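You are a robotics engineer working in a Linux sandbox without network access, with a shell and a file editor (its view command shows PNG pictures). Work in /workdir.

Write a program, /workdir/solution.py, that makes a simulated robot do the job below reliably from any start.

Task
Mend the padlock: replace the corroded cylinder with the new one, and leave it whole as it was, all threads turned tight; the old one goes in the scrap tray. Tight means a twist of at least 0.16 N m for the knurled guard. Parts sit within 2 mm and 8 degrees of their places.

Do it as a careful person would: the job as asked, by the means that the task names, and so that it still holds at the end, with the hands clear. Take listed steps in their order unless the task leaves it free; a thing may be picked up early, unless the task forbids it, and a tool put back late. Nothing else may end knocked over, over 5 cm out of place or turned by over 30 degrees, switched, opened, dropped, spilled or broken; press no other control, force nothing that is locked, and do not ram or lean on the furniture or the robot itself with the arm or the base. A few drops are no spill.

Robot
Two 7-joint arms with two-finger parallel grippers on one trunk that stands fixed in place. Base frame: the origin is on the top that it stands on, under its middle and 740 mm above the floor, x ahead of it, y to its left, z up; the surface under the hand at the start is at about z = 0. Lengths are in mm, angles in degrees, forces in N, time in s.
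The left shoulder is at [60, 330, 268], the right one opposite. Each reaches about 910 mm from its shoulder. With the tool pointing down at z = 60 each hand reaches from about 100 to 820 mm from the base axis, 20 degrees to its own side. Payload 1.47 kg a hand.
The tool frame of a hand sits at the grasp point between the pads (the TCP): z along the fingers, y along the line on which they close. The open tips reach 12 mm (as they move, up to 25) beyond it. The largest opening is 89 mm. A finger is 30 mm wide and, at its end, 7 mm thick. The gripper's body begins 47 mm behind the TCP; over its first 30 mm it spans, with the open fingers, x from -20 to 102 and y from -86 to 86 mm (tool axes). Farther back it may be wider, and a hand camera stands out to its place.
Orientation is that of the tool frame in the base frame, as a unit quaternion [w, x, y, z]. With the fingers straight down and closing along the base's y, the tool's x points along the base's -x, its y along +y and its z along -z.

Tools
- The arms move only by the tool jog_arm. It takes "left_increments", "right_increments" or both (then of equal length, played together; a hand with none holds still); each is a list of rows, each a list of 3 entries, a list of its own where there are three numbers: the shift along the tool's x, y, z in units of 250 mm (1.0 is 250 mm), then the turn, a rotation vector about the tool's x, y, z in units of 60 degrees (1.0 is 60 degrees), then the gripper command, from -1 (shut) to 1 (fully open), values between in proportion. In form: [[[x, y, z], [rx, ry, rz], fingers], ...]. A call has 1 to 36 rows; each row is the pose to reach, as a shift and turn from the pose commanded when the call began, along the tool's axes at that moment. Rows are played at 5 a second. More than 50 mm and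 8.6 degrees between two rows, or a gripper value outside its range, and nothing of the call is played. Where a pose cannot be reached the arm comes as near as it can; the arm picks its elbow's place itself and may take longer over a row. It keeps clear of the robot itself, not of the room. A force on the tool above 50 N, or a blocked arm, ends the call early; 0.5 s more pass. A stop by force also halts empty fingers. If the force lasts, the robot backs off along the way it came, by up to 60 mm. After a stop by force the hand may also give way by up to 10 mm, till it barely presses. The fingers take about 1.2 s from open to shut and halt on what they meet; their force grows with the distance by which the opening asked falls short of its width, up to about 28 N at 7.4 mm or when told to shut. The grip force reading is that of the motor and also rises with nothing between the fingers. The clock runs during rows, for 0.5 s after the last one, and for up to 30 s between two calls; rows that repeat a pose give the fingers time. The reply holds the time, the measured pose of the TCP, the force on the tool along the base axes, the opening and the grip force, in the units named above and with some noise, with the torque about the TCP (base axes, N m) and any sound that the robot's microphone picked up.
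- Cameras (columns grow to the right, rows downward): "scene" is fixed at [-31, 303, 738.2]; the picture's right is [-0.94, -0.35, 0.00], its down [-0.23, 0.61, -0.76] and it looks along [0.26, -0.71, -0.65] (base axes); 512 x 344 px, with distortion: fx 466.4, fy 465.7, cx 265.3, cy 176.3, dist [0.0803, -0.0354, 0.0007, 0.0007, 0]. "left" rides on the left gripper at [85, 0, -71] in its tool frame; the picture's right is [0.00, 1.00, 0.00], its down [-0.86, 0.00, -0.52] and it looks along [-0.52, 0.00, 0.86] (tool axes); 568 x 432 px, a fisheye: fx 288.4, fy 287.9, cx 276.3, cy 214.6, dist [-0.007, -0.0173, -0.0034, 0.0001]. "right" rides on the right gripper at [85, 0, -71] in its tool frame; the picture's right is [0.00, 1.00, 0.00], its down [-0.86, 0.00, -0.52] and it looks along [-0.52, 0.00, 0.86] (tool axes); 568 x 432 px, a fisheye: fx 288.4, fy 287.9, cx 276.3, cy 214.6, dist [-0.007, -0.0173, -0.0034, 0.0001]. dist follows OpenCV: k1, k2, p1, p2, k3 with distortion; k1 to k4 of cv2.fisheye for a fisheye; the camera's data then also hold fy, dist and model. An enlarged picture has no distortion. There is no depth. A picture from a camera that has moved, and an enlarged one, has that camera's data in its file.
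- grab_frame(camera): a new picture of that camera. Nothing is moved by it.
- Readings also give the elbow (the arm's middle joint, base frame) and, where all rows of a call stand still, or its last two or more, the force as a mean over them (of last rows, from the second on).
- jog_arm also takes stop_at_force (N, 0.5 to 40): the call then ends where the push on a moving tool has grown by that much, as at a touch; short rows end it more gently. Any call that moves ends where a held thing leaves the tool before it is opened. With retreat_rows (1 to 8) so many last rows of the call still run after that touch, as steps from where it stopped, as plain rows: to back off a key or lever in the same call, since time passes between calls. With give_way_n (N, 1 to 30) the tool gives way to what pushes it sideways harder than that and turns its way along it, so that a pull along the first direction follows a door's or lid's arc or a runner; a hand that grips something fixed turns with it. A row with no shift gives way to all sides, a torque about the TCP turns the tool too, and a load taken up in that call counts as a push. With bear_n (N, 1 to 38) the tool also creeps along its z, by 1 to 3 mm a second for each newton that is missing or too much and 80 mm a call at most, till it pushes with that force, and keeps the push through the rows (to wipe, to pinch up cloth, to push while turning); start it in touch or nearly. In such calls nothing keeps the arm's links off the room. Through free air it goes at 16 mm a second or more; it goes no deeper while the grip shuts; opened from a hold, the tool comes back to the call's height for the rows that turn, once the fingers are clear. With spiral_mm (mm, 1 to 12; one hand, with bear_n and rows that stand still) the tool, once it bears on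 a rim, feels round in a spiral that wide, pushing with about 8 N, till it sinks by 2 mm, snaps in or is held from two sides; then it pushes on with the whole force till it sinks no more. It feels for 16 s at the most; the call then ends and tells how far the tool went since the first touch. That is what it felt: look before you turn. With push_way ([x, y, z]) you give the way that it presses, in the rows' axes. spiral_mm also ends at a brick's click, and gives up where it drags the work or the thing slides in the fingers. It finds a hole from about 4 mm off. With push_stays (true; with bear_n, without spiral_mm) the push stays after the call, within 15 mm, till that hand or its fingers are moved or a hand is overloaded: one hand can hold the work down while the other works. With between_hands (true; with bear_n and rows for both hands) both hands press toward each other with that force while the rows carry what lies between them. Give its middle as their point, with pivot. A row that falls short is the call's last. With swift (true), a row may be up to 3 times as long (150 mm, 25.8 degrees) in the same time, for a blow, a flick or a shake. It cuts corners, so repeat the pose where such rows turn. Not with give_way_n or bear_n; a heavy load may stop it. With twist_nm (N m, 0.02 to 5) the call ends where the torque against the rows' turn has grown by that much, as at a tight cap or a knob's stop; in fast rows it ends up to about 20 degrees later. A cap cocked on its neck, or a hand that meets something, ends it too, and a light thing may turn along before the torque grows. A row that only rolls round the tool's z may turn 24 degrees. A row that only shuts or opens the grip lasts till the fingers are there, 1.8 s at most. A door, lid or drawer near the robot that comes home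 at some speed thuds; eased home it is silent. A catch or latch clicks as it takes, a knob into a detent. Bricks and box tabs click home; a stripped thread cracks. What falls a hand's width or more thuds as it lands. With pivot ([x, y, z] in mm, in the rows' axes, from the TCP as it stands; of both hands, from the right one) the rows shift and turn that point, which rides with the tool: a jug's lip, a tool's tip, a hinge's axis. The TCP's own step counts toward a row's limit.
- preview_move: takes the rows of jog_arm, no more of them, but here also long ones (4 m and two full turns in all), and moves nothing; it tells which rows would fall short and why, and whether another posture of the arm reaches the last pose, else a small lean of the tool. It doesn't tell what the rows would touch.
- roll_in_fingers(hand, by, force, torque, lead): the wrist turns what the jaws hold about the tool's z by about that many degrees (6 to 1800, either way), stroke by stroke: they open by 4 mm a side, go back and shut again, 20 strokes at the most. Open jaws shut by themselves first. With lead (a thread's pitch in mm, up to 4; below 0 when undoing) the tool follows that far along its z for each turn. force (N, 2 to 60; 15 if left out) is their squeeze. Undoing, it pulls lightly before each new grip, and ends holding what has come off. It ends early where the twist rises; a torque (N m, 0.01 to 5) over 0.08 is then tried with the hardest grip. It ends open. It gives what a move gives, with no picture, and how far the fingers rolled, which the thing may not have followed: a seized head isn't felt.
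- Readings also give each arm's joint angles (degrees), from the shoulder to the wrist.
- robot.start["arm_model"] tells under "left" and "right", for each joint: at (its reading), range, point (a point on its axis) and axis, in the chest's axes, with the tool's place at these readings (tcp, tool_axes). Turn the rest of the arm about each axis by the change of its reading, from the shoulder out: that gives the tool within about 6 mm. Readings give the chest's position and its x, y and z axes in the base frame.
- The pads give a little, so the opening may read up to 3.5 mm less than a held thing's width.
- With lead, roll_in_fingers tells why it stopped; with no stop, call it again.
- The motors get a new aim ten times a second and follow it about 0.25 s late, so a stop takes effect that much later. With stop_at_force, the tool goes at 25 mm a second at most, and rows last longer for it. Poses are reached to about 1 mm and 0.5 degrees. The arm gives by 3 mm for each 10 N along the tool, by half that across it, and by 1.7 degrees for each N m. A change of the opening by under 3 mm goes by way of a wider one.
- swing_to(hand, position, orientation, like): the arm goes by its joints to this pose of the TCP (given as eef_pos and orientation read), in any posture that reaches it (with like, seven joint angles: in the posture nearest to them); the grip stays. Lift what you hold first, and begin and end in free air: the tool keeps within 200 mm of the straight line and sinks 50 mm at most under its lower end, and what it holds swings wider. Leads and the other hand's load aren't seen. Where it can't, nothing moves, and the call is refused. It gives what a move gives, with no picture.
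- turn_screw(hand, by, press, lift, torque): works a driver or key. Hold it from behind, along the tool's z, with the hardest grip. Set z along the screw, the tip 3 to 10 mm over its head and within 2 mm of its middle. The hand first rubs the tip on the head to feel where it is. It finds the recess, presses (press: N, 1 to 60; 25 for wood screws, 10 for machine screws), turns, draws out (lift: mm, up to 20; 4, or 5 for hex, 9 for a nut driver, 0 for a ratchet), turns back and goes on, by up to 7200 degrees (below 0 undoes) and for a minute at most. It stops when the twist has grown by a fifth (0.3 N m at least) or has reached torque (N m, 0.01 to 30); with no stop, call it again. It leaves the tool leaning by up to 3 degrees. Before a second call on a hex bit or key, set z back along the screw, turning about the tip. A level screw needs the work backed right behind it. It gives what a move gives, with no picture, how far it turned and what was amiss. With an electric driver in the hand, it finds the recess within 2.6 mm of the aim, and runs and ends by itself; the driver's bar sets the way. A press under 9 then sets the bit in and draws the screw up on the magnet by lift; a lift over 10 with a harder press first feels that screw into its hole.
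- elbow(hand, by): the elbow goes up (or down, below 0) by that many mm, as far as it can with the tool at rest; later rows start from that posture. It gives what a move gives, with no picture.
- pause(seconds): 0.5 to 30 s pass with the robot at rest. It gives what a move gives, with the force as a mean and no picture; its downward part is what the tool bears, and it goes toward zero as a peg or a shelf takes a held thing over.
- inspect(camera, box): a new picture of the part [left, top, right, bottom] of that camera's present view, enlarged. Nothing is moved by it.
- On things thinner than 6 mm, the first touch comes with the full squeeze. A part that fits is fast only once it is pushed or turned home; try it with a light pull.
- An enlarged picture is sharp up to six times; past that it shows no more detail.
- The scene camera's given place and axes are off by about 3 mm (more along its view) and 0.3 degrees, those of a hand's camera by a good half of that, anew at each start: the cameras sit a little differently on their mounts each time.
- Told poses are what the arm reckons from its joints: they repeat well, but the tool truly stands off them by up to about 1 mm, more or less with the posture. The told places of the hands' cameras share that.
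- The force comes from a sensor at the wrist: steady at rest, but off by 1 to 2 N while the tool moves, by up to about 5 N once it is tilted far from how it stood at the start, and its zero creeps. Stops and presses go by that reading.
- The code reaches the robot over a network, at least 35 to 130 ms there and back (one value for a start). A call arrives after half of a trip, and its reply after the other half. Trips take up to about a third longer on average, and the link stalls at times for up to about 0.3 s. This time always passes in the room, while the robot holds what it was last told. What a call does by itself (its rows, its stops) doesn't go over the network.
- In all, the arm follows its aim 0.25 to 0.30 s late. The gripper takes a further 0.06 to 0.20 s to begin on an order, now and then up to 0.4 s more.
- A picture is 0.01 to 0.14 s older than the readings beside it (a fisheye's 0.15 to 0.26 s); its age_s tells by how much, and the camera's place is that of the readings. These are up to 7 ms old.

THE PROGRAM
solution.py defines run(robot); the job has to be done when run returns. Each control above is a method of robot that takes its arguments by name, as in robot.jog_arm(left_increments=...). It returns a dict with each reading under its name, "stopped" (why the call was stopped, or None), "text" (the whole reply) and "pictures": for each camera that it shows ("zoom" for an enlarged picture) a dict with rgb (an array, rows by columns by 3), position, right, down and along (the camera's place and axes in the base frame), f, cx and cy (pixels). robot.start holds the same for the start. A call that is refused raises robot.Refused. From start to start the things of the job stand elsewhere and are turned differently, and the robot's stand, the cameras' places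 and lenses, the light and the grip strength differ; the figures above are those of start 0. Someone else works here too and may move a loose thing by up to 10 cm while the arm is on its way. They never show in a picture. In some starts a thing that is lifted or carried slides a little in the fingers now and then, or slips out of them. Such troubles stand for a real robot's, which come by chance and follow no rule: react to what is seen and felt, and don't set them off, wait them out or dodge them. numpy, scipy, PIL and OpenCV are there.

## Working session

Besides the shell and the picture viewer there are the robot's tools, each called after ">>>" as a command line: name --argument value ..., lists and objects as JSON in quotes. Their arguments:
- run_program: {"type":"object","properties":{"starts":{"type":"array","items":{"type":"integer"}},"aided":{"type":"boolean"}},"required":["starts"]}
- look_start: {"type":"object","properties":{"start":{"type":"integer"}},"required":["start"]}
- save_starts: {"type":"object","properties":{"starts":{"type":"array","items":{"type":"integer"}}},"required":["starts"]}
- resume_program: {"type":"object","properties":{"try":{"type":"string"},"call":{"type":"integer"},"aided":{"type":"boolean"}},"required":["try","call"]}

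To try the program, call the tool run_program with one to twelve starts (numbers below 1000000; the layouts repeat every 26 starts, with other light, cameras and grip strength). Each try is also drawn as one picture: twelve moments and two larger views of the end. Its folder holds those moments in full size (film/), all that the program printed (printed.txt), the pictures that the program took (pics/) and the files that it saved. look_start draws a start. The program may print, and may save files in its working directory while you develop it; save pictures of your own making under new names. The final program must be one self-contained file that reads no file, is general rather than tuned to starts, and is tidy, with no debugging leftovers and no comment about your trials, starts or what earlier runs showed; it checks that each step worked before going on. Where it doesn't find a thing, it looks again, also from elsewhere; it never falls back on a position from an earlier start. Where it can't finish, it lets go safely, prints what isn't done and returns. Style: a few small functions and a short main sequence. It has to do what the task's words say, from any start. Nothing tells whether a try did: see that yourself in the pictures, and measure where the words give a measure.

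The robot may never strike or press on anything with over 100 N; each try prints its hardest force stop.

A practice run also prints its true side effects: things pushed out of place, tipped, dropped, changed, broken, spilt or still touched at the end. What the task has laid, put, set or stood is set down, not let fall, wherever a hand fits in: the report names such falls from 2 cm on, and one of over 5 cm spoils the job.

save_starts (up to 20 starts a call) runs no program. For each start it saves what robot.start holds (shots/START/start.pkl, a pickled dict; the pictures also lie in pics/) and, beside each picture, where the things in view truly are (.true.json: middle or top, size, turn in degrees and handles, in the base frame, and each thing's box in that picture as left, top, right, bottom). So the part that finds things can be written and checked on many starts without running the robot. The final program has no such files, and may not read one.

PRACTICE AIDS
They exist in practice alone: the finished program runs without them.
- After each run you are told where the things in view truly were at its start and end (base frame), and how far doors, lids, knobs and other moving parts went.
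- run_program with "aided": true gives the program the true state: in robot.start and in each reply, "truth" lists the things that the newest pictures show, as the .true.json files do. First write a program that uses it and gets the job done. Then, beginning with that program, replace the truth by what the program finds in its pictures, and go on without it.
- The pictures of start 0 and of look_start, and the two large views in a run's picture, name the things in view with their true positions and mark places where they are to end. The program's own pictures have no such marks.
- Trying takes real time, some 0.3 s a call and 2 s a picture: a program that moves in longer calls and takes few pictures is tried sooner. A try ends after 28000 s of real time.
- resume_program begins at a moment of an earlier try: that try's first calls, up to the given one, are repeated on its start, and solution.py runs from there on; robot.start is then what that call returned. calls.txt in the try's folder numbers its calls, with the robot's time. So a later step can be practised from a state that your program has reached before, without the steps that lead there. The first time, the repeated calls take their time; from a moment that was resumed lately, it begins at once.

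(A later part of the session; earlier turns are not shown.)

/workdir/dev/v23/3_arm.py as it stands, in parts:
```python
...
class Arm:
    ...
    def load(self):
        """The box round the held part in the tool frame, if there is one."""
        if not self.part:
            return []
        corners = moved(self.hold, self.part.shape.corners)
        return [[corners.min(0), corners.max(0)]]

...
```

```bash
cd /workdir && cat src/6_*.py src/7_*.py
```

```text
# ---------------------------------------------------------------- taking and setting down

def plain_grip(part):
    """The tool's pose in the part's frame for fitting it: upright, closing along its x."""
    return downward((0, 0, part.shape.high[2] - part.bite + tip_reach(part.width)), 90)


def span(part, hold):
    """The held part's least and greatest y in the tool frame."""
    across = moved(hold, part.shape.corners)[:, 1]
    return across.min(), across.max()


def squared(part, hold):
    """The hold as the pads make it: the part midway between them, its axis along their faces."""
    axis, middle = hold[:3, 2], pose(hold[:3, 3])
    turn = np.degrees(np.cross(axis, axis * [1, 0, 1]))
    hold = middle @ pose(turn=turn) @ inv(middle) @ hold
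    return pose((0, -sum(span(part, hold)) / 2, 0)) @ hold


def put_downs(part, hold):
    """Tool poses that rest the held part on the table, each with the quarter turns that the part
    then still lacks to stand upright."""
    upright = np.degrees(np.arctan2(-hold[0, 2], -hold[2, 2]))
    for quarters in (0, 1, -1, 2):
        lean = wrapped(upright + 90 * quarters)
        if -66 < lean < 38:
            at = downward((0, 0, 0), 0, lean) @ hold
            yield abs(quarters), resting(part, pose(-at[:3, 3]) @ at) @ inv(hold)


def deep_grips(part, at):
    """Tool poses to take a resting part by, each with a cost: least for the plain grip, then for
    those that let the part be stood upright."""
    if at[2, 2] > 0.997:
        yield from ((0, twin @ plain_grip(part)) for twin in twins(at, part.fits))
    if lies(at):
        yaws = heading(at[:3, 2]) + np.array([0, 180])
    else:
        yaws = heading(at[:3, 0]) + 90 + np.array(part.turns)
    for yaw, lean in product(yaws, (0, 8, -8, 15, -15, 22, 30, -30, -37, -45, -60)):
        tool = downward(at[:3, 3], yaw, lean)
        low, high = span(part, inv(tool) @ at)
        tool = tool @ pose((0, (low + high) / 2, 5 - tip_reach(high - low)))
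        tool = up(max(0, lowest(part, at) + 3 - over_table(tool, 20))) @ tool
        quarters, put = min(put_downs(part, inv(tool) @ at), key=lambda option: option[0])
        tool = tool @ inv(put) @ up(max(0, 3 - over_table(put, 20))) @ put
        askew = abs(tool[:3, 1] @ at[:3, 2])
        yield 10 + abs(lean) / 6 + 60 * askew + 30 * quarters * (part is not OLD), tool


def grips(part, at):
    """The deep grips, and for tight places the same higher up on a part that is tall enough."""
    options = list(deep_grips(part, at))
    if at[2, 3] - lowest(part, at) > 14:
        options += [(cost + 8, up(7) @ tool) for cost, tool in options]
    return options


def grasp(arm, part, at, tool):
    """Go down over the part with the fingers already open, and shut them on it."""
    low, high = span(part, squared(part, inv(tool) @ at))
    if not arm.go(tool, 5, stop_at_force=5):
        raise Again(f"the fingers met something on the way to the {part.name}")
    arm.settle(tool)
    arm.fingers(0)
    log(arm, "grasp", part.name, arm.at, arm.width, high - low, arm.force, arm.reply["right_grasp_force"])  # DEV
    if abs(arm.width - (high - low)) > 6 or arm.width < 12:
        raise Again(f"the fingers missed the {part.name}")
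    arm.part, arm.hold = part, squared(part, inv(arm.at) @ at)


def check_hold(arm):
    """Measure how the part now sits in the fingers; tells whether it was seen there."""
    part = arm.part
    view = arm.zoom(moved(arm.at, arm.hold[:3, 3]), norm(part.shape.high) + 10)
    del view.screens[1:]
    middle = pose(arm.hold[:3, 3])
    guesses = [arm.at @ middle @ about("y", tip) @ inv(middle) @ arm.hold
               for tip in sorted(range(-24, 25, 4), key=abs)]
    found = measure(view, part.shape, guesses, grid(14, 0.8, arm.at[:3, [0, 2]].T), HELD, arm.at)
    log(arm, "hold", part.name, inv(arm.at) @ found.at, "change", inv(guesses[0]) @ found.at, found.share, arm.width)  # DEV
    if found.share > SEEN:
        arm.hold = inv(arm.at) @ found.at
    return found.share > SEEN


def holds_plainly(arm):
    """Whether the part sits in the fingers so that it can be fitted."""
    for twin in twins(arm.hold, arm.part.fits):
        error = twin @ plain_grip(arm.part)
        if norm(error[:2, 3]) < 5 and norm(turn_of(error)) < 9:
            arm.hold = twin
            return True
    return False


def priced_grips(job, part, at):
    return [(cost + strain(job, tool, part.width + 10), tool) for cost, tool in grips(part, at)]


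def pushes(job, part, at):
    """Tool poses from which and to which the shut fingertips push a part, each pair with its
    cost: least where the part ends in the open and can be gripped."""
    bulk = moved(at, list(product(*np.linspace(part.shape.low, part.shape.high, 5).T)))
    for way in np.c_[circle(1, end=330, count=12), np.zeros(12)]:
        goal = pose(42 * way) @ at
        room = norm(job.bench.obstacles[:, :2] - goal[:2, 3], axis=1).min()
        cost = min(90, *(price for price, _ in priced_grips(job, part, goal))) - min(room, 70)
        cost -= min(polar(goal)[0], 230) / 2
        for roll, lean in product(range(-180, 180, 30), (0, 20, 35, -45)):
            tool = downward(at[:3, 3], polar(at)[1] + roll, lean) @ up(-tip_reach(0))
            tool = up(lowest(part, at) + 3 - over_table(tool, 0)) @ tool
            while gap_to(bulk, tool, hand_boxes(0)) < 4:
                tool = pose(-4 * way) @ tool
            end = pose(52 * way) @ tool
            yield cost + strain(job, tool, 0) + strain(job, end, 0), tool, end


def nudge(job, part, at):
    """Push a part that no grip can get at toward more open table."""
    arm, options = job.arm, list(pushes(job, part, at))
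    arm.fingers(0)
    start = approach(job, [option[:2] for option in options], 50)
    if arm.go(start, 5, stop_at_force=5):
        arm.go(next(end for _, tool, end in options if tool is start), 3, stop_at_force=5)
        arm.go(line(arm.at, start, 4)[0])
    log(arm, "nudged", start, arm.at, arm.stopped)  # DEV
    arm.go(up(50) @ arm.at)


def pick_up(job, part, at):
    """Take the part from the table, after a last look from just above it."""
    arm = job.arm
    arm.fingers(part.width + 10)
    job.map_round(part, at)
    for _ in range(4):
        try:
            tool = approach(job, priced_grips(job, part, at), 50)
        except OutOfReach:
            nudge(job, part, at)
            raise
        at, planned = see(job, part, [at] + stances(job, part, at[:3, 3])), at
        if apart(at, planned)[1] < 12:
            tool = min((grip for _, grip in grips(part, at)),
                       key=lambda grip: sum(apart(pose((planned - at)[:3, 3]) @ grip, tool)))
            arm.go(up(45) @ tool)
            grasp(arm, part, at, tool)
            arm.go(up(40) @ arm.at, 5)
            check_hold(arm)
            return
    raise Again(f"it is not clear how the {part.name} rests")


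def set_down(arm, tool):
    """From above this tool pose, lower the held part till it is borne, and let go."""
    part, at = arm.part, tool @ arm.hold
    check_hold(arm)
    if apart(at @ inv(arm.hold), tool)[1] > 6:
        raise Again(f"the {part.name} has tipped in the fingers")
    arm.go(up(12) @ at @ inv(arm.hold), 5, stop_at_force=4)
    touched = arm.touch(14)
    check_hold(arm)
    gap = lowest(part, arm.at @ arm.hold) - lowest(part, at)
    log(arm, "set down", part.name, arm.at @ arm.hold, touched, gap)  # DEV
    if not -3.5 < gap < (3.5 if touched else 1.5) or apart(arm.at @ arm.hold, at)[1] > 12:
        raise Again(f"the place for the {part.name} is not as it was seen")
    arm.release()
    arm.go(up(50) @ arm.at)


def free_spots(job, part):
    """Spots on the table with room for the part and the hand, best first, each with its cost;
    the way to the new cylinder is kept open."""
    bench = job.bench
    costs = norm(CELLS - job.body[:3, 3], axis=2) / 20 - np.minimum(bench.room, 80) / 3
    for spot in bench.blobs(NEW) if part is not NEW else ():
        costs += np.maximum(200 - norm(CELLS - spot, axis=2), 0) / 8
    radius = norm(CELLS[..., :2] - SHOULDER[:2], axis=2)
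    outside = (radius < 205) | (radius > 370) | (CELLS[..., 1] > 0)
    costs[(bench.room < part.width / 2 + 18) | outside] = np.inf
    spots = zip(costs[::8, ::8].flat, CELLS[::8, ::8].reshape(-1, 3))
    return sorted(spots, key=lambda spot: spot[0])[:60]


def stand_aside(job):
    """Set the held part on free table, as upright as can be and ready for the next grip."""
    arm, part = job.arm, job.arm.part
    opening, options = min(part.width + 20, OPEN), []
    for quarters, put in put_downs(part, arm.hold):
        nexts = sorted(deep_grips(part, put @ arm.hold), key=lambda grip: grip[0])[:2]
        gap = max(0, 2 - over_table(put, arm.width))
        for (cost, spot), roll in product(free_spots(job, part), range(-135, 136, 45)):
            place = pose(spot + [0, 0, gap], (0, 0, heading(spot - SHOULDER) + roll))
            cost += 60 * quarters + 20 * gap + abs(roll) / 45 + strain(job, place @ put, opening)
            if cost < np.inf:
                cost += min(40, *(price + strain(job, place @ grip, opening)
                                  for price, grip in nexts))
            options.append((cost, place @ put))
    set_down(arm, approach(job, options, 45))


def fetch(job, part):
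    """Take the part from the table by the plain grip, standing it elsewhere first if need be."""
    for _ in range(6):
        if job.arm.part:
            stand_aside(job)
        pick_up(job, part, find(job, part))
        if holds_plainly(job.arm):
            return
    raise Again(f"there is no good grip on the {part.name}")


# ---------------------------------------------------------------- work on the padlock

STROKE = 80.0
LEAD = PITCH * STROKE / 360
GIVE = 0.06


def see_seated(job, part):
    """Hover over the padlock and measure the part on it; None if it is not there."""
    job.arm.fingers(part.width + 20)
    for roll in (0, 25, -25):
        travel(job, job.seat(part) @ up(45) @ about("z", roll) @ plain_grip(part))
        found = look_for(job, part, [up(rise) @ job.seat(part) for rise in (0, 3, 6)], 3, SEATED)
        if sure(found) and found.at[2, 2] > 0.99:
            return pose(found.at[:3, 3], (0, 0, heading(job.body[:3, 0])))
    return None


def see_body(job):
    """Measure the padlock's top, past the held part and what is mounted."""
    view = job.arm.zoom(job.body[:3, 3], 42)
    view.screens += [(job.seat(part), [[part.shape.low, part.shape.high]]) for part in job.mounted]
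    found = measure(view, BODY, [job.body], grid(2, 0.5), [1, 1, 0.3, 0.15, 0.15, 1.5])
    log(job.arm, "body", found.at, found.share, found.proof)  # DEV
    if found.share > SEEN:
        job.body = pose((*found.at[:2, 3], BODY_TOP), (0, 0, heading(found.at[:3, 0])))


def stroke(arm, ends, rises, opening, **options):
    """Grip the guard at one end and turn it to the other, at these heights over its seat. Each
    end gives way to the sideways push that it meets. Tells whether the turn was free."""
    arm.go(up(rises[0]) @ ends[0])
    force, twist = arm.force, arm.twist
    arm.fingers(opening)
    ends[0][:2, 3] += GIVE * (arm.force - force)[:2]
    first = arm.force - force  # DEV
    free = arm.go(up(rises[1]) @ ends[1], **options)
    if free:
        ends[1][:2, 3] += GIVE * (arm.force - force)[:2]
    log(arm, "stroke", rises[1], arm.at, first, arm.force - force, arm.twist - twist, arm.width, free)  # DEV
    return free and arm.twist - twist < 0.08


def comes_free(arm, unloaded):
    """Whether what the fingers hold follows a light pull."""
    before = arm.at
    for _ in range(10):
        arm.jog([up(0.8) @ arm.at] * 3)
        log(arm, "pull", arm.at[2, 3] - before[2, 3], arm.force[2] - unloaded)  # DEV
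        if unloaded - arm.force[2] > 2:
            break
        if (arm.at - before)[2, 3] > 2.2:
            return True
    arm.go(before)
    return False


def unscrew(job, at):
    """Undo the guard stroke by stroke, and end holding it."""
    arm, seat = job.arm, up((job.seat(GUARD) - at)[2, 3]) @ at
    ends = job.stroke_ends = [seat @ about("z", side * STROKE / 2) @ plain_grip(GUARD)
                              for side in (-1, 1)]
    rise, unloaded = max(0, (at - seat)[2, 3] - 1), arm.force[2]
    arm.go(up(45) @ ends[0])
    if not arm.go(up(rise) @ ends[0], 5, stop_at_force=8):
        raise Again("the fingers met something on the way to the knurled guard")
    for _ in range(30):
        stroke(arm, ends, (rise, rise + LEAD), 0)
        rise = min(rise + LEAD, 6.5)
        if rise > 4.5 and comes_free(arm, unloaded):
            arm.part, arm.hold = GUARD, inv(plain_grip(GUARD))
            return
        arm.fingers(GUARD.width + 8)
        unloaded = arm.force[2]
    raise Again("the knurled guard does not come off its thread")


def draw_off(arm):
    """Lift the held part straight off the padlock."""
    part, clear = arm.part, up(34) @ arm.at
    if not any(arm.go(clear, 3, stop_at_force=8) for _ in range(4)):
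        arm.release()
        raise Again(f"the {part.name} does not come off")
    arm.go(up(20) @ arm.at)
    check_hold(arm)


def take_off(job, part):
    """Take the part off the padlock, or else from where it has fallen."""
    at = see_seated(job, part) if part in job.mounted or job.last_over_padlock(part) else None
    if at is None:
        at = find(job, part)
        job.mounted = [other for other in job.mounted if other is not part]
        pick_up(job, part, at)
        return
    if part is GUARD:
        unscrew(job, at)
    else:
        grasp(job.arm, part, at, at @ plain_grip(part))
    draw_off(job.arm)
    job.mounted = [other for other in job.mounted if other is not part]
    job.map_obstacles()


def mount(job, entry, entered):
    """Lower the held part onto the padlock and let go; it first meets the padlock at entry mm
    over its seat, and is on once it is under entered."""
    arm, part = job.arm, job.arm.part
    for _ in range(3):
        travel(job, up(entry + 45) @ job.seat(part) @ inv(arm.hold))
        see_body(job)
        for gap in (18, 3):
            if not (check_hold(arm) and holds_plainly(arm)):
                raise Again(f"the {part.name} has shifted in the fingers")
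            goal = job.seat(part) @ inv(arm.hold)
            arm.go(up(entry + gap) @ goal, 5, stop_at_force=4)
        arm.settle(up(entry + 3) @ goal)
        for _ in range(3):
            arm.touch((arm.at - goal)[2, 3] + 3)
            log(arm, "mount", part.name, (arm.at - goal)[:3, 3], arm.force)  # DEV
            if (arm.at - goal)[2, 3] > entered:
                arm.jog([arm.at] * 3, bear_n=5, spiral_mm=3)
                log(arm, "spiral", part.name, (arm.at - goal)[:3, 3], arm.force)  # DEV
            if (arm.at - goal)[2, 3] < entered:
                job.mounted.append(part)
                arm.release(10)
                job.map_obstacles()
                return
        arm.go(up(entry + 45) @ goal)
    raise Again(f"the {part.name} does not go on")


def press_home(job, part):
    """Press on the mounted part with the shut fingertips; gives how high it then stands."""
    arm = job.arm
    top = job.seat(part) @ downward((0, 0, part.shape.high[2] + tip_reach(0)), 90)
    arm.go(up(45) @ arm.at)
    arm.fingers(0)
    travel(job, up(32) @ top)
    arm.touch(36, 6)
    height = (arm.at - top)[2, 3]
    log(arm, "pressed", part.name, height, arm.force)  # DEV
    arm.go(up(20) @ arm.at)
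    return height


def lower_over_guard(job, tool):
    job.arm.fingers(GUARD.width + 10)
    if not job.arm.go(tool, 5, stop_at_force=8):
        raise Again("the fingers met something on the way to the knurled guard")


def screw_on(job, rise):
    """Run the guard down its thread with a light grip, stroke by stroke, till it resists."""
    arm, ends = job.arm, job.stroke_ends[::-1]
    lower_over_guard(job, up(rise) @ ends[0])
    for _ in range(30):
        rises = rise, max(rise - LEAD, 0)
        free, rise = stroke(arm, ends, rises, GUARD.width - 4, twist_nm=0.08), rises[1]
        arm.fingers(GUARD.width + 8)
        if not free:
            break


def tighten(job):
    """Turn the guard with the hardest grip, a degree at a time; gives the twist that it took."""
    arm, twists = job.arm, [0, 0]
    lower_over_guard(job, job.stroke_ends[1] @ about("z", 10))
    unloaded = arm.twist
    arm.fingers(0)
    while len(twists) < 55 and np.mean(twists[-3:]) < TIGHT + 0.09:
        arm.jog([arm.at @ about("z", 1.0)] * 3)
        twists.append(arm.twist - unloaded)
    log(arm, "tighten", arm.at, arm.force, (100 * np.array(twists)).round().astype(int))  # DEV
    arm.fingers(GUARD.width + 8)
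    arm.go(up(45) @ arm.at)
    return np.mean(twists[-3:])
```

```bash
cd /workdir && cat src/8_*.py; cat dev/s4.py; cat dev/show.sh; ls runs
```

```text
# ---------------------------------------------------------------- the steps

def get_ready(job):
    """Put the left hand out of the way, and measure the right hand's camera."""
    arm, robot = job.arm, job.arm.robot
    swing(robot, "left", downward((330, 300, 420), 180))
    arm.note(swing(robot, "right", from_polar(200, 0, 330), like=[0, -56, 0, 142, 0, 90, 0]))
    arm.fingers(OPEN)
    job.trail = [arm.at]
    for bearing in (0, -30, 30):
        travel(job, from_polar(200, bearing, 330))
        if arm.calibrate():
            return


def find_padlock(job):
    """The padlock is where the views agree on yellow at the height of the cover's top."""
    height = BODY_TOP + COVER.seat
    for bearings in SURVEYS:
        survey(job, bearings)
        mask = np.all([colours(view, height + 17)["yellow"] for view in job.bench.views], axis=0)
        for patch in patches(mask & ~job.bench.beyond)[:3]:
            spot = CELLS[patch].mean(0) + [0, 0, height]
            travel(job, downward(spot + [0, 0, 90], 0))
            guesses = [pose(spot, (0, 0, yaw)) for yaw in range(-180, 0, 5)]
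            found = look_for(job, COVER, guesses, 26)
            if found.share > SEEN and found.at[2, 2] > 0:
                job.body = pose((*found.at[:2, 3], BODY_TOP), (0, 0, heading(found.at[:3, 0])))
                job.bench = Bench(job.bench.views, job.body)
                job.map_obstacles()
                return
    raise Again("the padlock was not found")


def lay_aside(job, part):
    """Take the cover or the guard off and stand it on the table."""
    if not job.arm.part:
        survey(job)
        take_off(job, part)
    stand_aside(job)


def tray_options(job, tray):
    """Tool poses that rest the held cylinder on the tray's floor, each with its cost."""
    hold = job.arm.hold
    _, put = min(put_downs(OLD, hold), key=lambda option: abs(polar(option[1])[4]))
    for x, y, roll, lean in product((0, -22, 22), (0, -12, 12), (0, -45, 45), (0, 15, 30)):
        spot = moved(tray, (x, y, 0))
        at = pose(spot, (0, 0, heading(spot - SHOULDER) + roll)) @ about("y", lean) @ put @ hold
        tool = up(TRAY_FLOOR) @ resting(OLD, at) @ inv(hold)
        yield strain(job, tool, OLD.width + 14) + lean / 2 + norm([x, y]) / 10, tool


def scrap(job):
    """Bring the corroded cylinder from wherever it is into the scrap tray."""
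    arm, tray = job.arm, find(job, TRAY)
    try:
        if not arm.part:
            take_off(job, OLD)
    except OutOfReach:
        if OLD in job.places and job.in_tray(job.places[OLD][:3, 3]):
            return
        raise
    job.map_round(OLD, tray)
    tool = approach(job, tray_options(job, tray), 50)
    see(job, TRAY, [tray], 4)
    set_down(arm, tool)
    see(job, TRAY, [tray])
    if not job.in_tray(see(job, OLD, stances(job, OLD, job.places[OLD][:3, 3]), 10)[:3, 3]):
        raise Again("the corroded cylinder is not in the tray")


def fell_on_padlock(job, part):
    """Whether the part was lost over the padlock and is now seen on it."""
    return job.last_over_padlock(part) and not job.arm.part and see_seated(job, part) is not None


def put_on(job, part, entry, entered):
    """Fit the part to the padlock and check that it sits; if not, it comes off for a new try."""
    if part not in job.mounted and fell_on_padlock(job, part):
        job.mounted.append(part)
    if part not in job.mounted:
        fetch(job, part)
        mount(job, entry, entered)
        if part is GUARD:
            screw_on(job, 5.5)
    for _ in range(3):
        height = press_home(job, part)
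        if abs(height) < 1.6 and see_seated(job, part) is not None:
            return
        if part is GUARD and 0 < height < 7:
            screw_on(job, height)
    take_off(job, part)
    raise Again(f"the {part.name} did not sit in its place")


def make_tight(job):
    travel(job, up(45) @ job.stroke_ends[1])
    if tighten(job) < TIGHT + 0.025:
        raise Again("the knurled guard is not tight yet")


def retreat(job):
    """Set down what is still held, and take the hand away."""
    if job.arm.part:
        stand_aside(job)
    travel(job, from_polar(200, 0, 330))


def insist(job, step, *arguments):
    """Do a step; where it does not work out, get clear and go at it again. Tells if it is done."""
    arm = job.arm
    for attempt in range(14):
        try:
            if attempt and not arm.part:
                arm.fingers(max(arm.opening, arm.width + 14))
            if attempt and arm.at[2, 3] < 260:
                arm.go(up(40) @ arm.at)
            if attempt and arm.part:
                check_hold(arm)
            step(job, *arguments)
            return True
        except (Again, arm.robot.Refused) as trouble:
            print(f"Trouble: {trouble}.")
            job.mishaps.append(arm.at)
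            log(arm, "TROUBLE", trouble)  # DEV
    return False


STEPS = (("get the arms ready", get_ready),
         ("find the padlock", find_padlock),
         ("find the scrap tray", find, TRAY),
         ("take the cover off", lay_aside, COVER),
         ("unscrew the guard", lay_aside, GUARD),
         ("put the corroded cylinder in the scrap tray", scrap),
         ("put the new cylinder in", put_on, NEW, 22, 10),
         ("screw the guard on", put_on, GUARD, 8, 7.2),
         ("tighten the guard", make_tight),
         ("put the cover on", put_on, COVER, 31, 3))


def run(robot):
    job, steps = Job(robot), list(STEPS)
    while steps and insist(job, *steps[0][1:]):
        steps.pop(0)
    insist(job, retreat)
    left = "; ".join(step[0] for step in steps)
    print(f"Not done: {left}." if left else "The padlock is mended.")


# ---- test only: let go of parts on some carries
_travel, _dropped, _plan = travel, set(), []


def travel(job, goal, way=None):
    arm = job.arm
    if not _plan:
        _plan.append(np.random.default_rng(int(abs(arm.robot.start["right_eef_pos"][0]) * 10) + int(arm.lens["f"] * 1000)))
        keys = [(COVER, False), (GUARD, False), (OLD, False), (NEW, True), (GUARD, True), (COVER, True)]
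        _plan.append([keys[k] for k in _plan[0].choice(6, 3, replace=False, p=[.13, .13, .13, .25, .18, .18])])
    rng, keys = _plan
    key = arm.part and (arm.part, bool(norm((goal - job.body)[:2, 3]) < 15))
    if key and key not in _dropped and any(key[0] is k[0] and key[1] == k[1] for k in keys):
        part = arm.part
        _dropped.add(key)
        way = way or route(job, goal)
        length = np.cumsum([apart(a, b)[0] for a, b in zip([arm.at] + way, way)])
        k = max(1, int(np.searchsorted(length, length[-1] * rng.uniform(0.0, 0.95))))
        if k > 14:
            arm.jog(way[:k - 10])
            way, k = line(arm.at, way[k - 10], 40) + way[k - 9:], 10
        way = line(arm.at, way[0], 40) + way[1:] + [way[-1]] * 3
        rows = arm.rows(way[:k + 1])
        for row in rows[max(0, k - 2):]:
            row[2] = float(min(1, 2 * (arm.width + 12) / OPEN - 1))
        arm.part = None
        arm.note(arm.robot.jog_arm(right_increments=rows))
        job.places[part] = arm.at @ arm.hold
        arm.rest()
        arm.fingers(0)
        log(arm, "DROP", part.name, arm.at, k, len(way))
        raise Again(f"TEST drop of the {part.name}")
    return _travel(job, goal, way)
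# usage: show.sh run t0 lines
echo "== $1"; awk -v t=$2 '$1>=t' /workdir/runs/$1/log.txt | grep -v " stroke \| pull \| hold .* 0\.[789][0-9]* [0-9.]*$" | awk '/option/ && /False/ {n++; next} {if(n){printf "(%d unreachable) ", n; n=0}; print}' | sed 's/  */ /g; s/\[ /[/g' | cut -c1-150 | head -$3
002_start1
004_start0
005_start6
006_start6
007_start6
008_start6
009_start6
010_start11
010_start19
010_start7
010_start8
011_start6
012_start6
012_start8
013_start6
014_start11
014_start3
014_start6
014_start8
015_start3
016_start11
016_start3
016_start6
016_start8
017_start11
018_start11
018_start19
018_start8
018_start9
019_start11
020_start1
020_start10
020_start11
020_start13
020_start14
020_start15
020_start16
020_start17
020_start2
020_start24
020_start4
020_start7
021_start15
022_start11
023_start12
023_start18
023_start20
023_start21
023_start22
023_start23
023_start25
023_start26
023_start29
023_start32
023_start41
023_start5
024_start11
024_start13
024_start19
024_start2
024_start20
024_start21
024_start25
024_start32
024_start4
024_start8
025_start8
026_start27
026_start28
026_start30
026_start33
026_start34
026_start37
026_start39
026_start45
026_start46
026_start47
026_start51
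026_start58
027_start11
027_start13
027_start19
027_start2
027_start20
027_start21
027_start25
027_start32
027_start4
027_start8
028_start25
029_start0
029_start11
029_start13
029_start19
029_start20
029_start21
029_start25
029_start4
```

```bash
cd /workdir && ls runs/029_start11 | head; sed -n 1,12p runs/029_start11/calls.txt | cut -c1-260; grep -n "DROP\|TROUBLE\|stop:\|nudged\|retrace" runs/029_start11/log.txt | cut -c1-170; echo; grep -n "DROP\|TROUBLE\|stop:\|nudged\|retrace" runs/029_start25/log.txt | cut -c1-170; cat dev/tab.py | head -30
```

```text
calls.txt
film
film.png
log.txt
pics
printed.txt
solution.py
1 0.1 s grab_frame
2 1.8 s swing_to
3 5.4 s swing_to
4 6.3 s jog_arm
5 6.4 s preview_move
6 8.0 s jog_arm
7 9.1 s pause
8 9.3 s inspect
9 9.5 s preview_move
10 12.6 s jog_arm
11 13.6 s elbow
12 14.8 s pause
51:287 DROP knurled guard [ 281.5 -286.7  158.2][-0.5  0.9 13.6]v 5 14
52:287 TROUBLE TEST drop of the knurled guard
80:427 DROP corroded cylinder [ 212.1 -274.6  179.2][-0.   0.2 -3.7]v 2 15
81:427 TROUBLE TEST drop of the corroded cylinder
153:694 TROUBLE the new cylinder slipped out of the fingers
184:838 stop: stopped in row 3 (right hand): it sank and bears again, or is held from two sides; the commanded pos
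204:934 retrace 102 103
205:958 TROUBLE there is no clear way for the arm
232:1136 stop: stopped in row 5 (right hand): the torque grew by the amount asked; the commanded pose is now the me
260:1295 DROP weather cover [ 212.2 -215.   181.3][ 0.1  0.1 34.1]v 13 24
261:1295 TROUBLE TEST drop of the weather cover
317:1534 stop: stopped in row 3 (right hand): it sank and bears again, or is held from two sides; the commanded pos

42:259 DROP knurled guard [ 208.6 -346.7  182.9][ 0.  -0.1 41.9]v 2 21
43:259 TROUBLE TEST drop of the knurled guard
64:365 DROP corroded cylinder [ 234.  -485.3  133.3][-0.1  0.5 -5.2]v 7 15
65:365 TROUBLE TEST drop of the corroded cylinder
108:549 DROP new cylinder [ 241.3 -284.5  143. ][ 0.1 -0.4 61.8]v 12 27
109:549 TROUBLE TEST drop of the new cylinder
137:658 TROUBLE the knurled guard is not where it was expected
163:833 stop: stopped in row 4 (right hand): the torque grew by the amount asked; the commanded pose is now the me
181:943 stop: stopped in row 3 (right hand): it sank and bears again, or is held from two sides; the commanded pos
import json,pickle,glob,numpy as np
from PIL import Image
for s in range(26):
    th={}
    for c in ('scene','left','right'):
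        for t in json.load(open(f'shots/{s}/pics/000_{c}.true.json'))['things']:
            th[t['name']]=t
    d=pickle.load(open(f'shots/{s}/start.pkl','rb'))
    print(s,'L',d['left_eef_pos'],'R',d['right_eef_pos'],'cam',d['pictures']['scene']['position'],d['chest position'], d['left_orientation'],d['right_orientation'])
    for n,t in sorted(th.items()):
        print('    ',n,t.get('centre',t.get('top')),t['size'],t['yaw'],t.get('tilt'))
for c in ('scene','left','right'):
  for k in range(3):
    ims=[Image.open(f'shots/{s}/pics/000_{c}.png') for s in range(9*k,min(26,9*k+9))]
    w,h=ims[0].size
    M=Image.new('RGB',(3*w,3*h))
    for i,im in enumerate(ims): M.paste(im,((i%3)*w,(i//3)*h))
    M.save(f'dev/m_{c}{k}.png')
```

View /workdir/runs/029_start25/film.png

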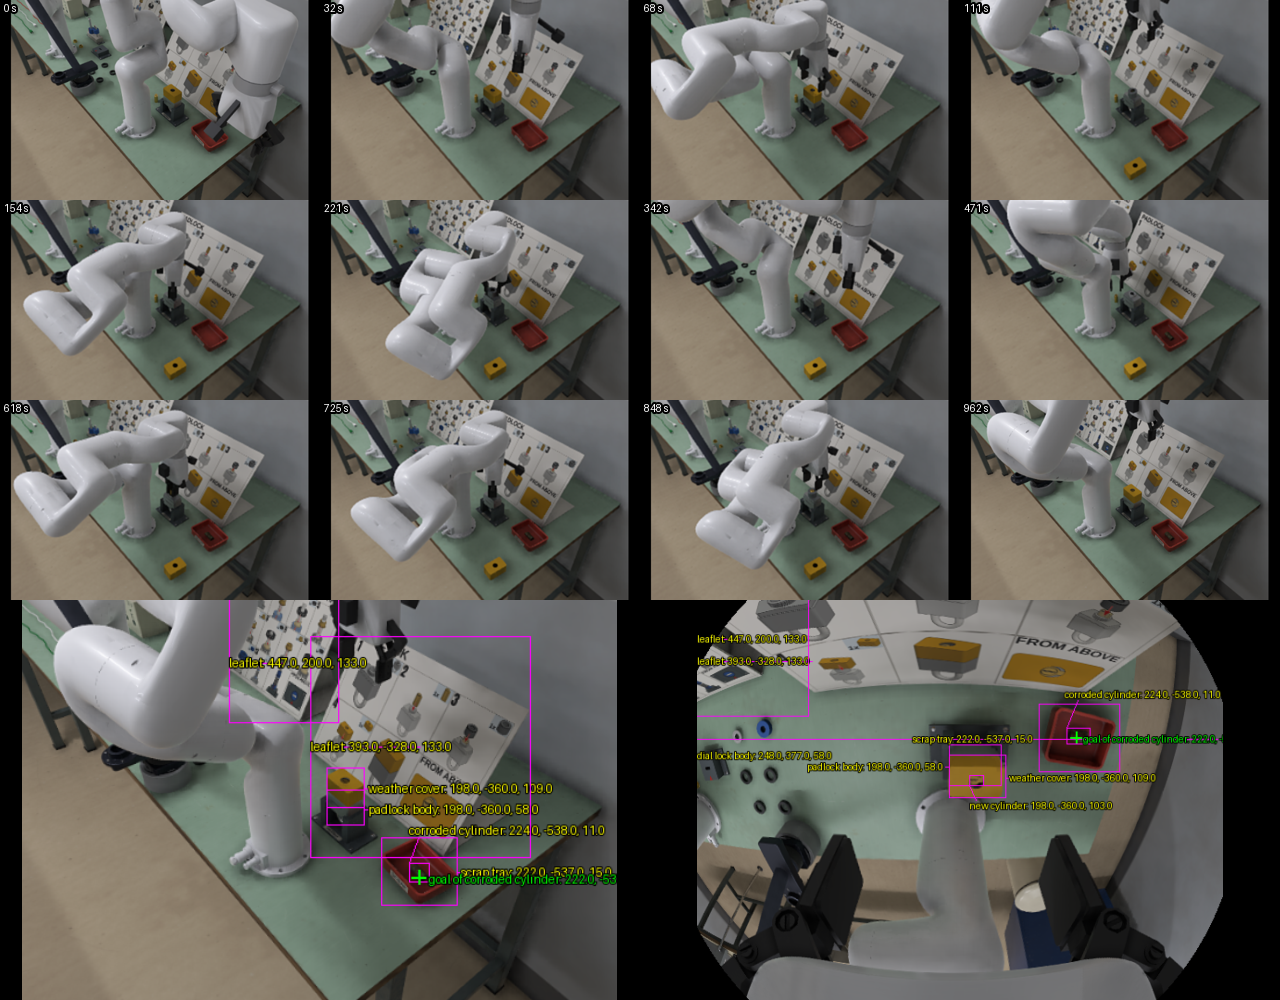

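```bash
cd /workdir && sh dev/show.sh 029_start25 0 120; python3 - <<'E'
import json
for s in (11,25):
    th={}
    for c in ('scene','left','right'):
        for t in json.load(open(f'shots/{s}/pics/000_{c}.true.json'))['things']:
            th[t['name']]=t
    for n,t in th.items(): print(s,n,t.get('centre',t.get('top')),t['size'],t['yaw'])
E
```

```text
== 029_start25
8 camera [-2.8 1. 0.9] 0.99
12 elbow -13.3 -10.0 None
21 elbow 16.7 6.0 None
27 see weather cover [198.1 -359.8 109. ][0.1 -0.1 -90.1] 0.96 102.6 flipped 0.61 60.33
32 elbow -18.7 -10.2 None
42 elbow 16.2 5.5 None
43 option 6 0 [203.6 -516.8 280. ][-0. 0. -52.5]v [235.7 -52.5 280. 0. -0. ] 304.26 True
49 elbow -25.4 -10.8 None
50 see scrap tray [223.2 -537.7 15.5][0. 0. 82.8] 0.9 288.4 flipped 0.63 75.0
62 elbow 18.5 10.1 None
69 see weather cover [198.2 -360.2 109.5][-0.7 0.7 -90. ] 0.92 121.77 flipped 0.62 85.7
74 grasp weather cover [198.2 -360.2 122.4][-0.2 0.1 -0.2]v 64.0 64.0 [0.1 -0.2 0.5] 27.1
78 option 328 -10.0 [36.2 -563.7 30.3][-1.2 -1.1 -95.9]v [235. -95.8 30.3 -0. -1.5] 152.71 True
99 set down weather cover [36.2 -564.8 17. ][-0.3 0.9 174.2] True -0.33
106 elbow -27.6 -6.9 None
116 elbow 19.3 12.9 None
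117 elbow 12.9 7.1 None
124 see knurled guard [198. -360.1 112. ][-0.2 -0. -90.4] 0.76 44.37 flipped 0.53 24.57
246 option 289 -9.48 [156.1 -83.5 29.2][-0.7 1.1 68.7]v [264.5 68.7 29.2 -0. 1.2] 194.14 True
259 DROP knurled guard [208.6 -346.7 182.9][0. -0.1 41.9]v 2 21
259 TROUBLE TEST drop of the knurled guard
267 elbow -27.3 -4.6 None
276 elbow 20.5 8.9 None
284 see knurled guard [197.9 -360. 117. ][0.4 -0.4 -90.3] 0.91 45.83 flipped 0.59 31.57
300 option 284 -9.48 [155.7 -84.4 28.7][0.4 -0.6 68.7]v [263.6 68.7 28.7 -0. -0.7] 184.93 True
319 set down knurled guard [155.8 -83.4 12.8][0.1 0.3 -21.9] True 1.21
326 elbow -13.2 -9.6 None
331 elbow -20.8 -9.1 None
337 elbow -21.0 -9.3 None
338 option 6 0 [203.8 -517. 280. ][-0. 0. -52.4]v [235.9 -52.4 280. 0. -0. ] 304.36 True
341 elbow -12.7 -3.2 None
342 see scrap tray [223.1 -537.2 15.5][0. 0. 82.9] 0.87 271.9 flipped 0.56 62.0
348 see corroded cylinder [198.1 -359.8 103.1][0.1 -0.1 -89.3] 0.74 34.5 flipped 0.82 19.1
355 grasp corroded cylinder [198.1 -360.4 135.3][0.3 0. -0.2]v 20.1 19.96 [0.2 0.1 0. ] 27.6
360 option 24 0.0 [224.5 -537.3 53.6][0. 0.8 -6.8]v [264.7 -51.6 53.6 44.8 0.8] 193.86 True
365 DROP corroded cylinder [234. -485.3 133.3][-0.1 0.5 -5.2]v 7 15
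365 TROUBLE TEST drop of the corroded cylinder
376 elbow 21.7 10.2 None
381 elbow 21.6 10.0 None
382 option 6 0 [203.2 -520.3 280. ][-0. 0. -53.]v [238.1 -53. 280. 0. -0. ] 305.55 True
388 elbow -20.9 -7.5 None
389 see scrap tray [223.4 -537.7 15.4][0. 0. 82.8] 0.86 262.4 flipped 0.61 73.0
401 elbow 20.3 6.8 None
402 option 6 0 [244.6 -407.1 280. ][-0. 0. -22.7]v [200. -22.7 280. 0. -0. ] 287.15 True
407 elbow -13.5 -9.9 None
408 see corroded cylinder [264.9 -417.2 10.2][69.4 -69.3 69.3] 0.88 35.05 flipped 0.97 32.55
408 option 7 7.47 [265. -477.2 140.2][-0. 0. -89.9]v [252.4 -35.7 140.2 -54.2 -0. ] 212.87 True
414 see corroded cylinder [266.8 -416.7 6.4][88.7 17.8 -17.5] 0.7 60.04 flipped 1.0 68.37
415 option 2 30.97 [267. -421.9 30.9][11.8 11.8 -89.3]v [226.4 -23.9 30.9 -65.9 15. ] 184.6 True
418 see corroded cylinder [266.7 -416.8 6.6][-88.8 17.5 17.7] 1.0 66.33 flipped 0.7 55.81
426 grasp corroded cylinder [267.2 -421.4 30.9][12.1 11.6 -89.4]v 19.5 19.79 [0.1 0.8 -0.1] 27.9
430 option 8 9.4 [222.9 -542.7 34.1][13.6 12. -96.1]v [267.9 -52.5 34.1 -44.3 16.1] 247.22 True
434 see scrap tray [222.3 -537. 15.6][-0. 0. 82.7] 0.86 229.73 flipped 0.13 0
441 set down corroded cylinder [224.3 -536.7 10.3][-86.1 22.7 12.1] True -0.58
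444 see scrap tray [222.3 -537.1 15.5][-0.1 0.1 82.7] 0.85 239.2 flipped 0.15 0
446 see corroded cylinder [224.3 -537.5 10.9][-89.8 5.6 -5.6] 0.86 47.33 flipped 0.6 40.03
451 elbow -12.4 -7.2 None
460 elbow 18.9 10.5 None
461 option 6 0 [239.2 -241.3 280. ][-0. -0. 26.3]v [200. 26.3 280. 0. -0. ] 287.15 True
465 see new cylinder [196.1 -260.6 16.9][-0. 0. 50.8] 0.94 66.75 flipped 0.94 39.35
467 option 54 12.51 [199.4 -256.6 36.2][-6.6 14. 50.5]v [157.5 27.8 36.2 23. 15. ] 146.46 True
472 see new cylinder [195.6 -261.2 17.1][0. 0.1 51. ] 0.96 82.23 flipped 0.99 61.97
480 grasp new cylinder [199.7 -257.2 36.6][-6.9 13.8 50.6]v 14.9 14.93 [0.1 -0.3 0.8] 27.3
483 option 233 -12.25 [232.5 -151.2 36.6][-6.2 14.7 45.7]v [248.4 46. 36.6 -0. 15.5] 242.68 True
499 set down new cylinder [228.8 -155. 17.4][0.6 0.4 46.8] True 0.31
514 elbow -17.8 -9.3 None
515 option 6 0 [210.5 -177.2 280. ][-0. -0. 45.4]v [214.5 45.4 280. 0. -0. ] 293.68 True
521 elbow 18.0 5.7 None
522 see new cylinder [228.9 -153.8 17. ][0. 0. 45.8] 0.86 56.74 flipped 0.84 33.22
524 option 160 2.23 [228.9 -153.8 40.9][0.1 -0. 135.8]v [244.1 46.2 40.9 89.6 -0. ] 169.25 True
531 see new cylinder [229.1 -155. 17. ][0. 0.1 46.8] 0.91 71.97 flipped 1.0 50.57
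539 grasp new cylinder [229.2 -154.8 41.4][0. 0.1 136.8]v 20.1 19.96 [0.3 0.3 -0.2] 27.6
549 DROP new cylinder [241.3 -284.5 143. ][0.1 -0.4 61.8]v 12 27
549 TROUBLE TEST drop of the new cylinder
563 elbow -16.6 -6.1 None
564 option 6 0 [330.4 -556.2 280. ][-0. 0. -39.9]v [352.5 -39.9 280. -0. -0. ] 378.87 True
568 see new cylinder [344.9 -563.5 17. ][0. -0. -6.1] 0.0 0 flipped 0.0 0
568 wrong colour
568 option 6 0 [40.9 -548.1 280. ][-0. 0. -95.]v [218.9 -95. 280. 0. -0. ] 295.81 True
574 elbow -18.8 -5.7 None
576 see new cylinder [-15.3 -558.4 6.5][-49.2 81.5 -56.4] 0.32 0 flipped 0.17 0
576 wrong colour
576 option 6 0 [247.6 -260.6 280. ][-0. -0. 20.3]v [200. 20.3 280. 0. -0. ] 287.15 True
583 elbow 24.5 7.8 None
584 see new cylinder [247.6 -259.8 16.9][-0.1 -0. -10.3] 0.9 56.41 flipped 0.87 24.62
586 option 106 3.51 [247.6 -259.8 40.9][-0.1 0. 79.7]v [200.3 20.5 40.9 59.2 0.1] 126.0 True
592 see new cylinder [246.9 -260.7 17. ][-0. 0. -10.8] 0.94 70.43 flipped 0.98 47.03
600 grasp new cylinder [247.7 -260.3 40.8][0. 0.2 79.4]v 20.1 19.96 [0.1 0.3 -0.1] 28.0
609 body [197.3 -359.9 99.5][0.1 -0. -89.3] 0.74 111.93
618 mount new cylinder [0.4 -0.1 6.3] [-0.3 0.4 0.2]
627 pressed new cylinder 0.32 [0.2 0.7 0.5]
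632 see new cylinder [197.9 -360.1 103. ][0. 0.1 -90.6] 0.94 43.83 flipped 0.98 18.43
636 elbow -19.9 -6.2 None
646 elbow 19.6 3.5 None
647 option 6 0 [150.7 -110.6 280. ][-0. -0. 67.5]v [237.4 67.5 280. 0. -0. ] 305.18 True
651 see knurled guard [155.7 -83.2 11.3][0. -0. 5.7] 0.85 37.86 flipped 0.5 4.01
652 option 86 0.0 [155.7 -83.2 29.2][0. -0. 65.7]v [264.7 68.8 29.2 -3.1 -0. ] 188.68 True
658 see knurled guard [149.3 -81. 16.9][74.4 60.6 60.6] 0.0 0 flipped 0.0 0
658 TROUBLE the knurled guard is not where it was expected
673 elbow -20.8 -9.1 None
674 option 6 0 [149. -150.9 280. ][-0. -0. 63.6]v [200. 63.6 280. 0. -0. ] 287.15 True
681 elbow 21.8 8.3 None
682 see knurled guard [148.1 -150.3 11.6][0.1 -0. 5.8] 0.85 30.81 flipped 0.5 1.83
683 option 106 3.19 [148.1 -150.3 29.5][0.1 -0. 20.8]v [200.1 63.9 29.5 -43.1 -0. ] 124.03 True
688 see knurled guard [148.3 -150.5 11.7][-0. 0. 9.2] 0.79 48.63 flipped 0.48 25.83
697 grasp knurled guard [148.4 -150.2 29.6][-0.2 -0. 24.1]v 33.7 33.67 [0.4 0.2 -0.1] 28.1
706 body [197.6 -359.8 99.6][0.1 -0. -89.4] 0.64 62.08
716 mount knurled guard [0.4 -0.3 5.5] [-0.5 -0.7 0.1]
833 stop: stopped in row 4 (right hand): the torque grew by the amount asked; the commanded pose is now the me
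844 pressed knurled guard 0.62 [0.1 0.3 0.3]
848 see knurled guard [198.1 -359.9 112.1][-0.1 0.2 -89.6] 0.81 61.87 flipped 0.56 36.07
878 tighten [198.7 -360. 129.5][0.2 -0. 11.4]v [0.2 -0.3 -0.4] [0 0 10 10 10 12 14 16 15 15 16 17 18 20 21 17 16 21 26 24 28]
885 elbow -28.7 -10.6 None
894 elbow 15.9 3.3 None
895 option 6 0 [41.8 -538.4 280. ][-0. 0. -95.]v [209.2 -95. 280. 0. -0. ] 291.23 True
903 elbow -31.9 -10.8 None
904 see weather cover [36.7 -566.1 17.1][-0. 0.3 174.3] 1.0 130.49 flipped 0.63 79.04
907 option 57 0.0 [36.7 -566.1 30. ][-0.1 -0.2 -95.7]v [237.2 -95.6 30. -0. -0.2] 160.67 True
911 see weather cover [36.3 -565.2 17.1][-0.1 0.3 174.4] 0.99 139.43 flipped 0.64 85.33
920 grasp weather cover [36.5 -565.4 30. ][0.1 -0.3 -95.7]v 64.0 64.0 [0.5 0.5 -0.4] 26.9
11 new cylinder [108.0, -243.0, 17.0] [20.0, 15.0, 34.0] 16.0
11 knurled guard [198.0, -260.0, 112.0] [34.0, 34.0, 23.0] -90.0
11 weather cover [198.0, -260.0, 109.0] [64.0, 40.0, 34.0] -90.0
11 corroded cylinder [198.0, -260.0, 103.0] [20.0, 15.0, 34.0] -90.0
11 scrap [254.0, -433.0, 4.0] [104.0, 79.0] -114.0
11 leaflet [447.0, 300.0, 133.0] [420.0, 193.0, 265.0] -90.0
11 scrap tray [254.0, -433.0, 15.0] [110.0, 85.0, 30.0] -114.0
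11 knurled nut [253.0, 105.0, 5.0] [33.0, 33.0, 10.0] -90.0
11 padlock body [198.0, -260.0, 58.0] [64.0, 40.0, 99.0] -90.0
11 steel collar [248.0, 185.0, 4.0] [28.0, 28.0, 8.0] -90.0
11 number dial [158.0, 120.0, 4.0] [32.0, 32.0, 8.0] 10.0
25 new cylinder [196.0, -261.0, 17.0] [20.0, 15.0, 34.0] 51.0
25 knurled guard [198.0, -360.0, 112.0] [34.0, 34.0, 23.0] -90.0
25 weather cover [198.0, -360.0, 109.0] [64.0, 40.0, 34.0] -90.0
25 corroded cylinder [198.0, -360.0, 103.0] [20.0, 15.0, 34.0] -90.0
25 scrap [222.0, -537.0, 4.0] [104.0, 79.0] -97.0
25 scrap tray [222.0, -537.0, 15.0] [110.0, 85.0, 30.0] -97.0
25 knurled nut [253.0, 5.0, 5.0] [33.0, 33.0, 10.0] -90.0
25 leaflet [447.0, 200.0, 133.0] [420.0, 193.0, 265.0] -90.0
25 steel collar [248.0, 85.0, 4.0] [28.0, 28.0, 8.0] -90.0
25 number dial [158.0, 20.0, 4.0] [32.0, 32.0, 8.0] 10.0
```

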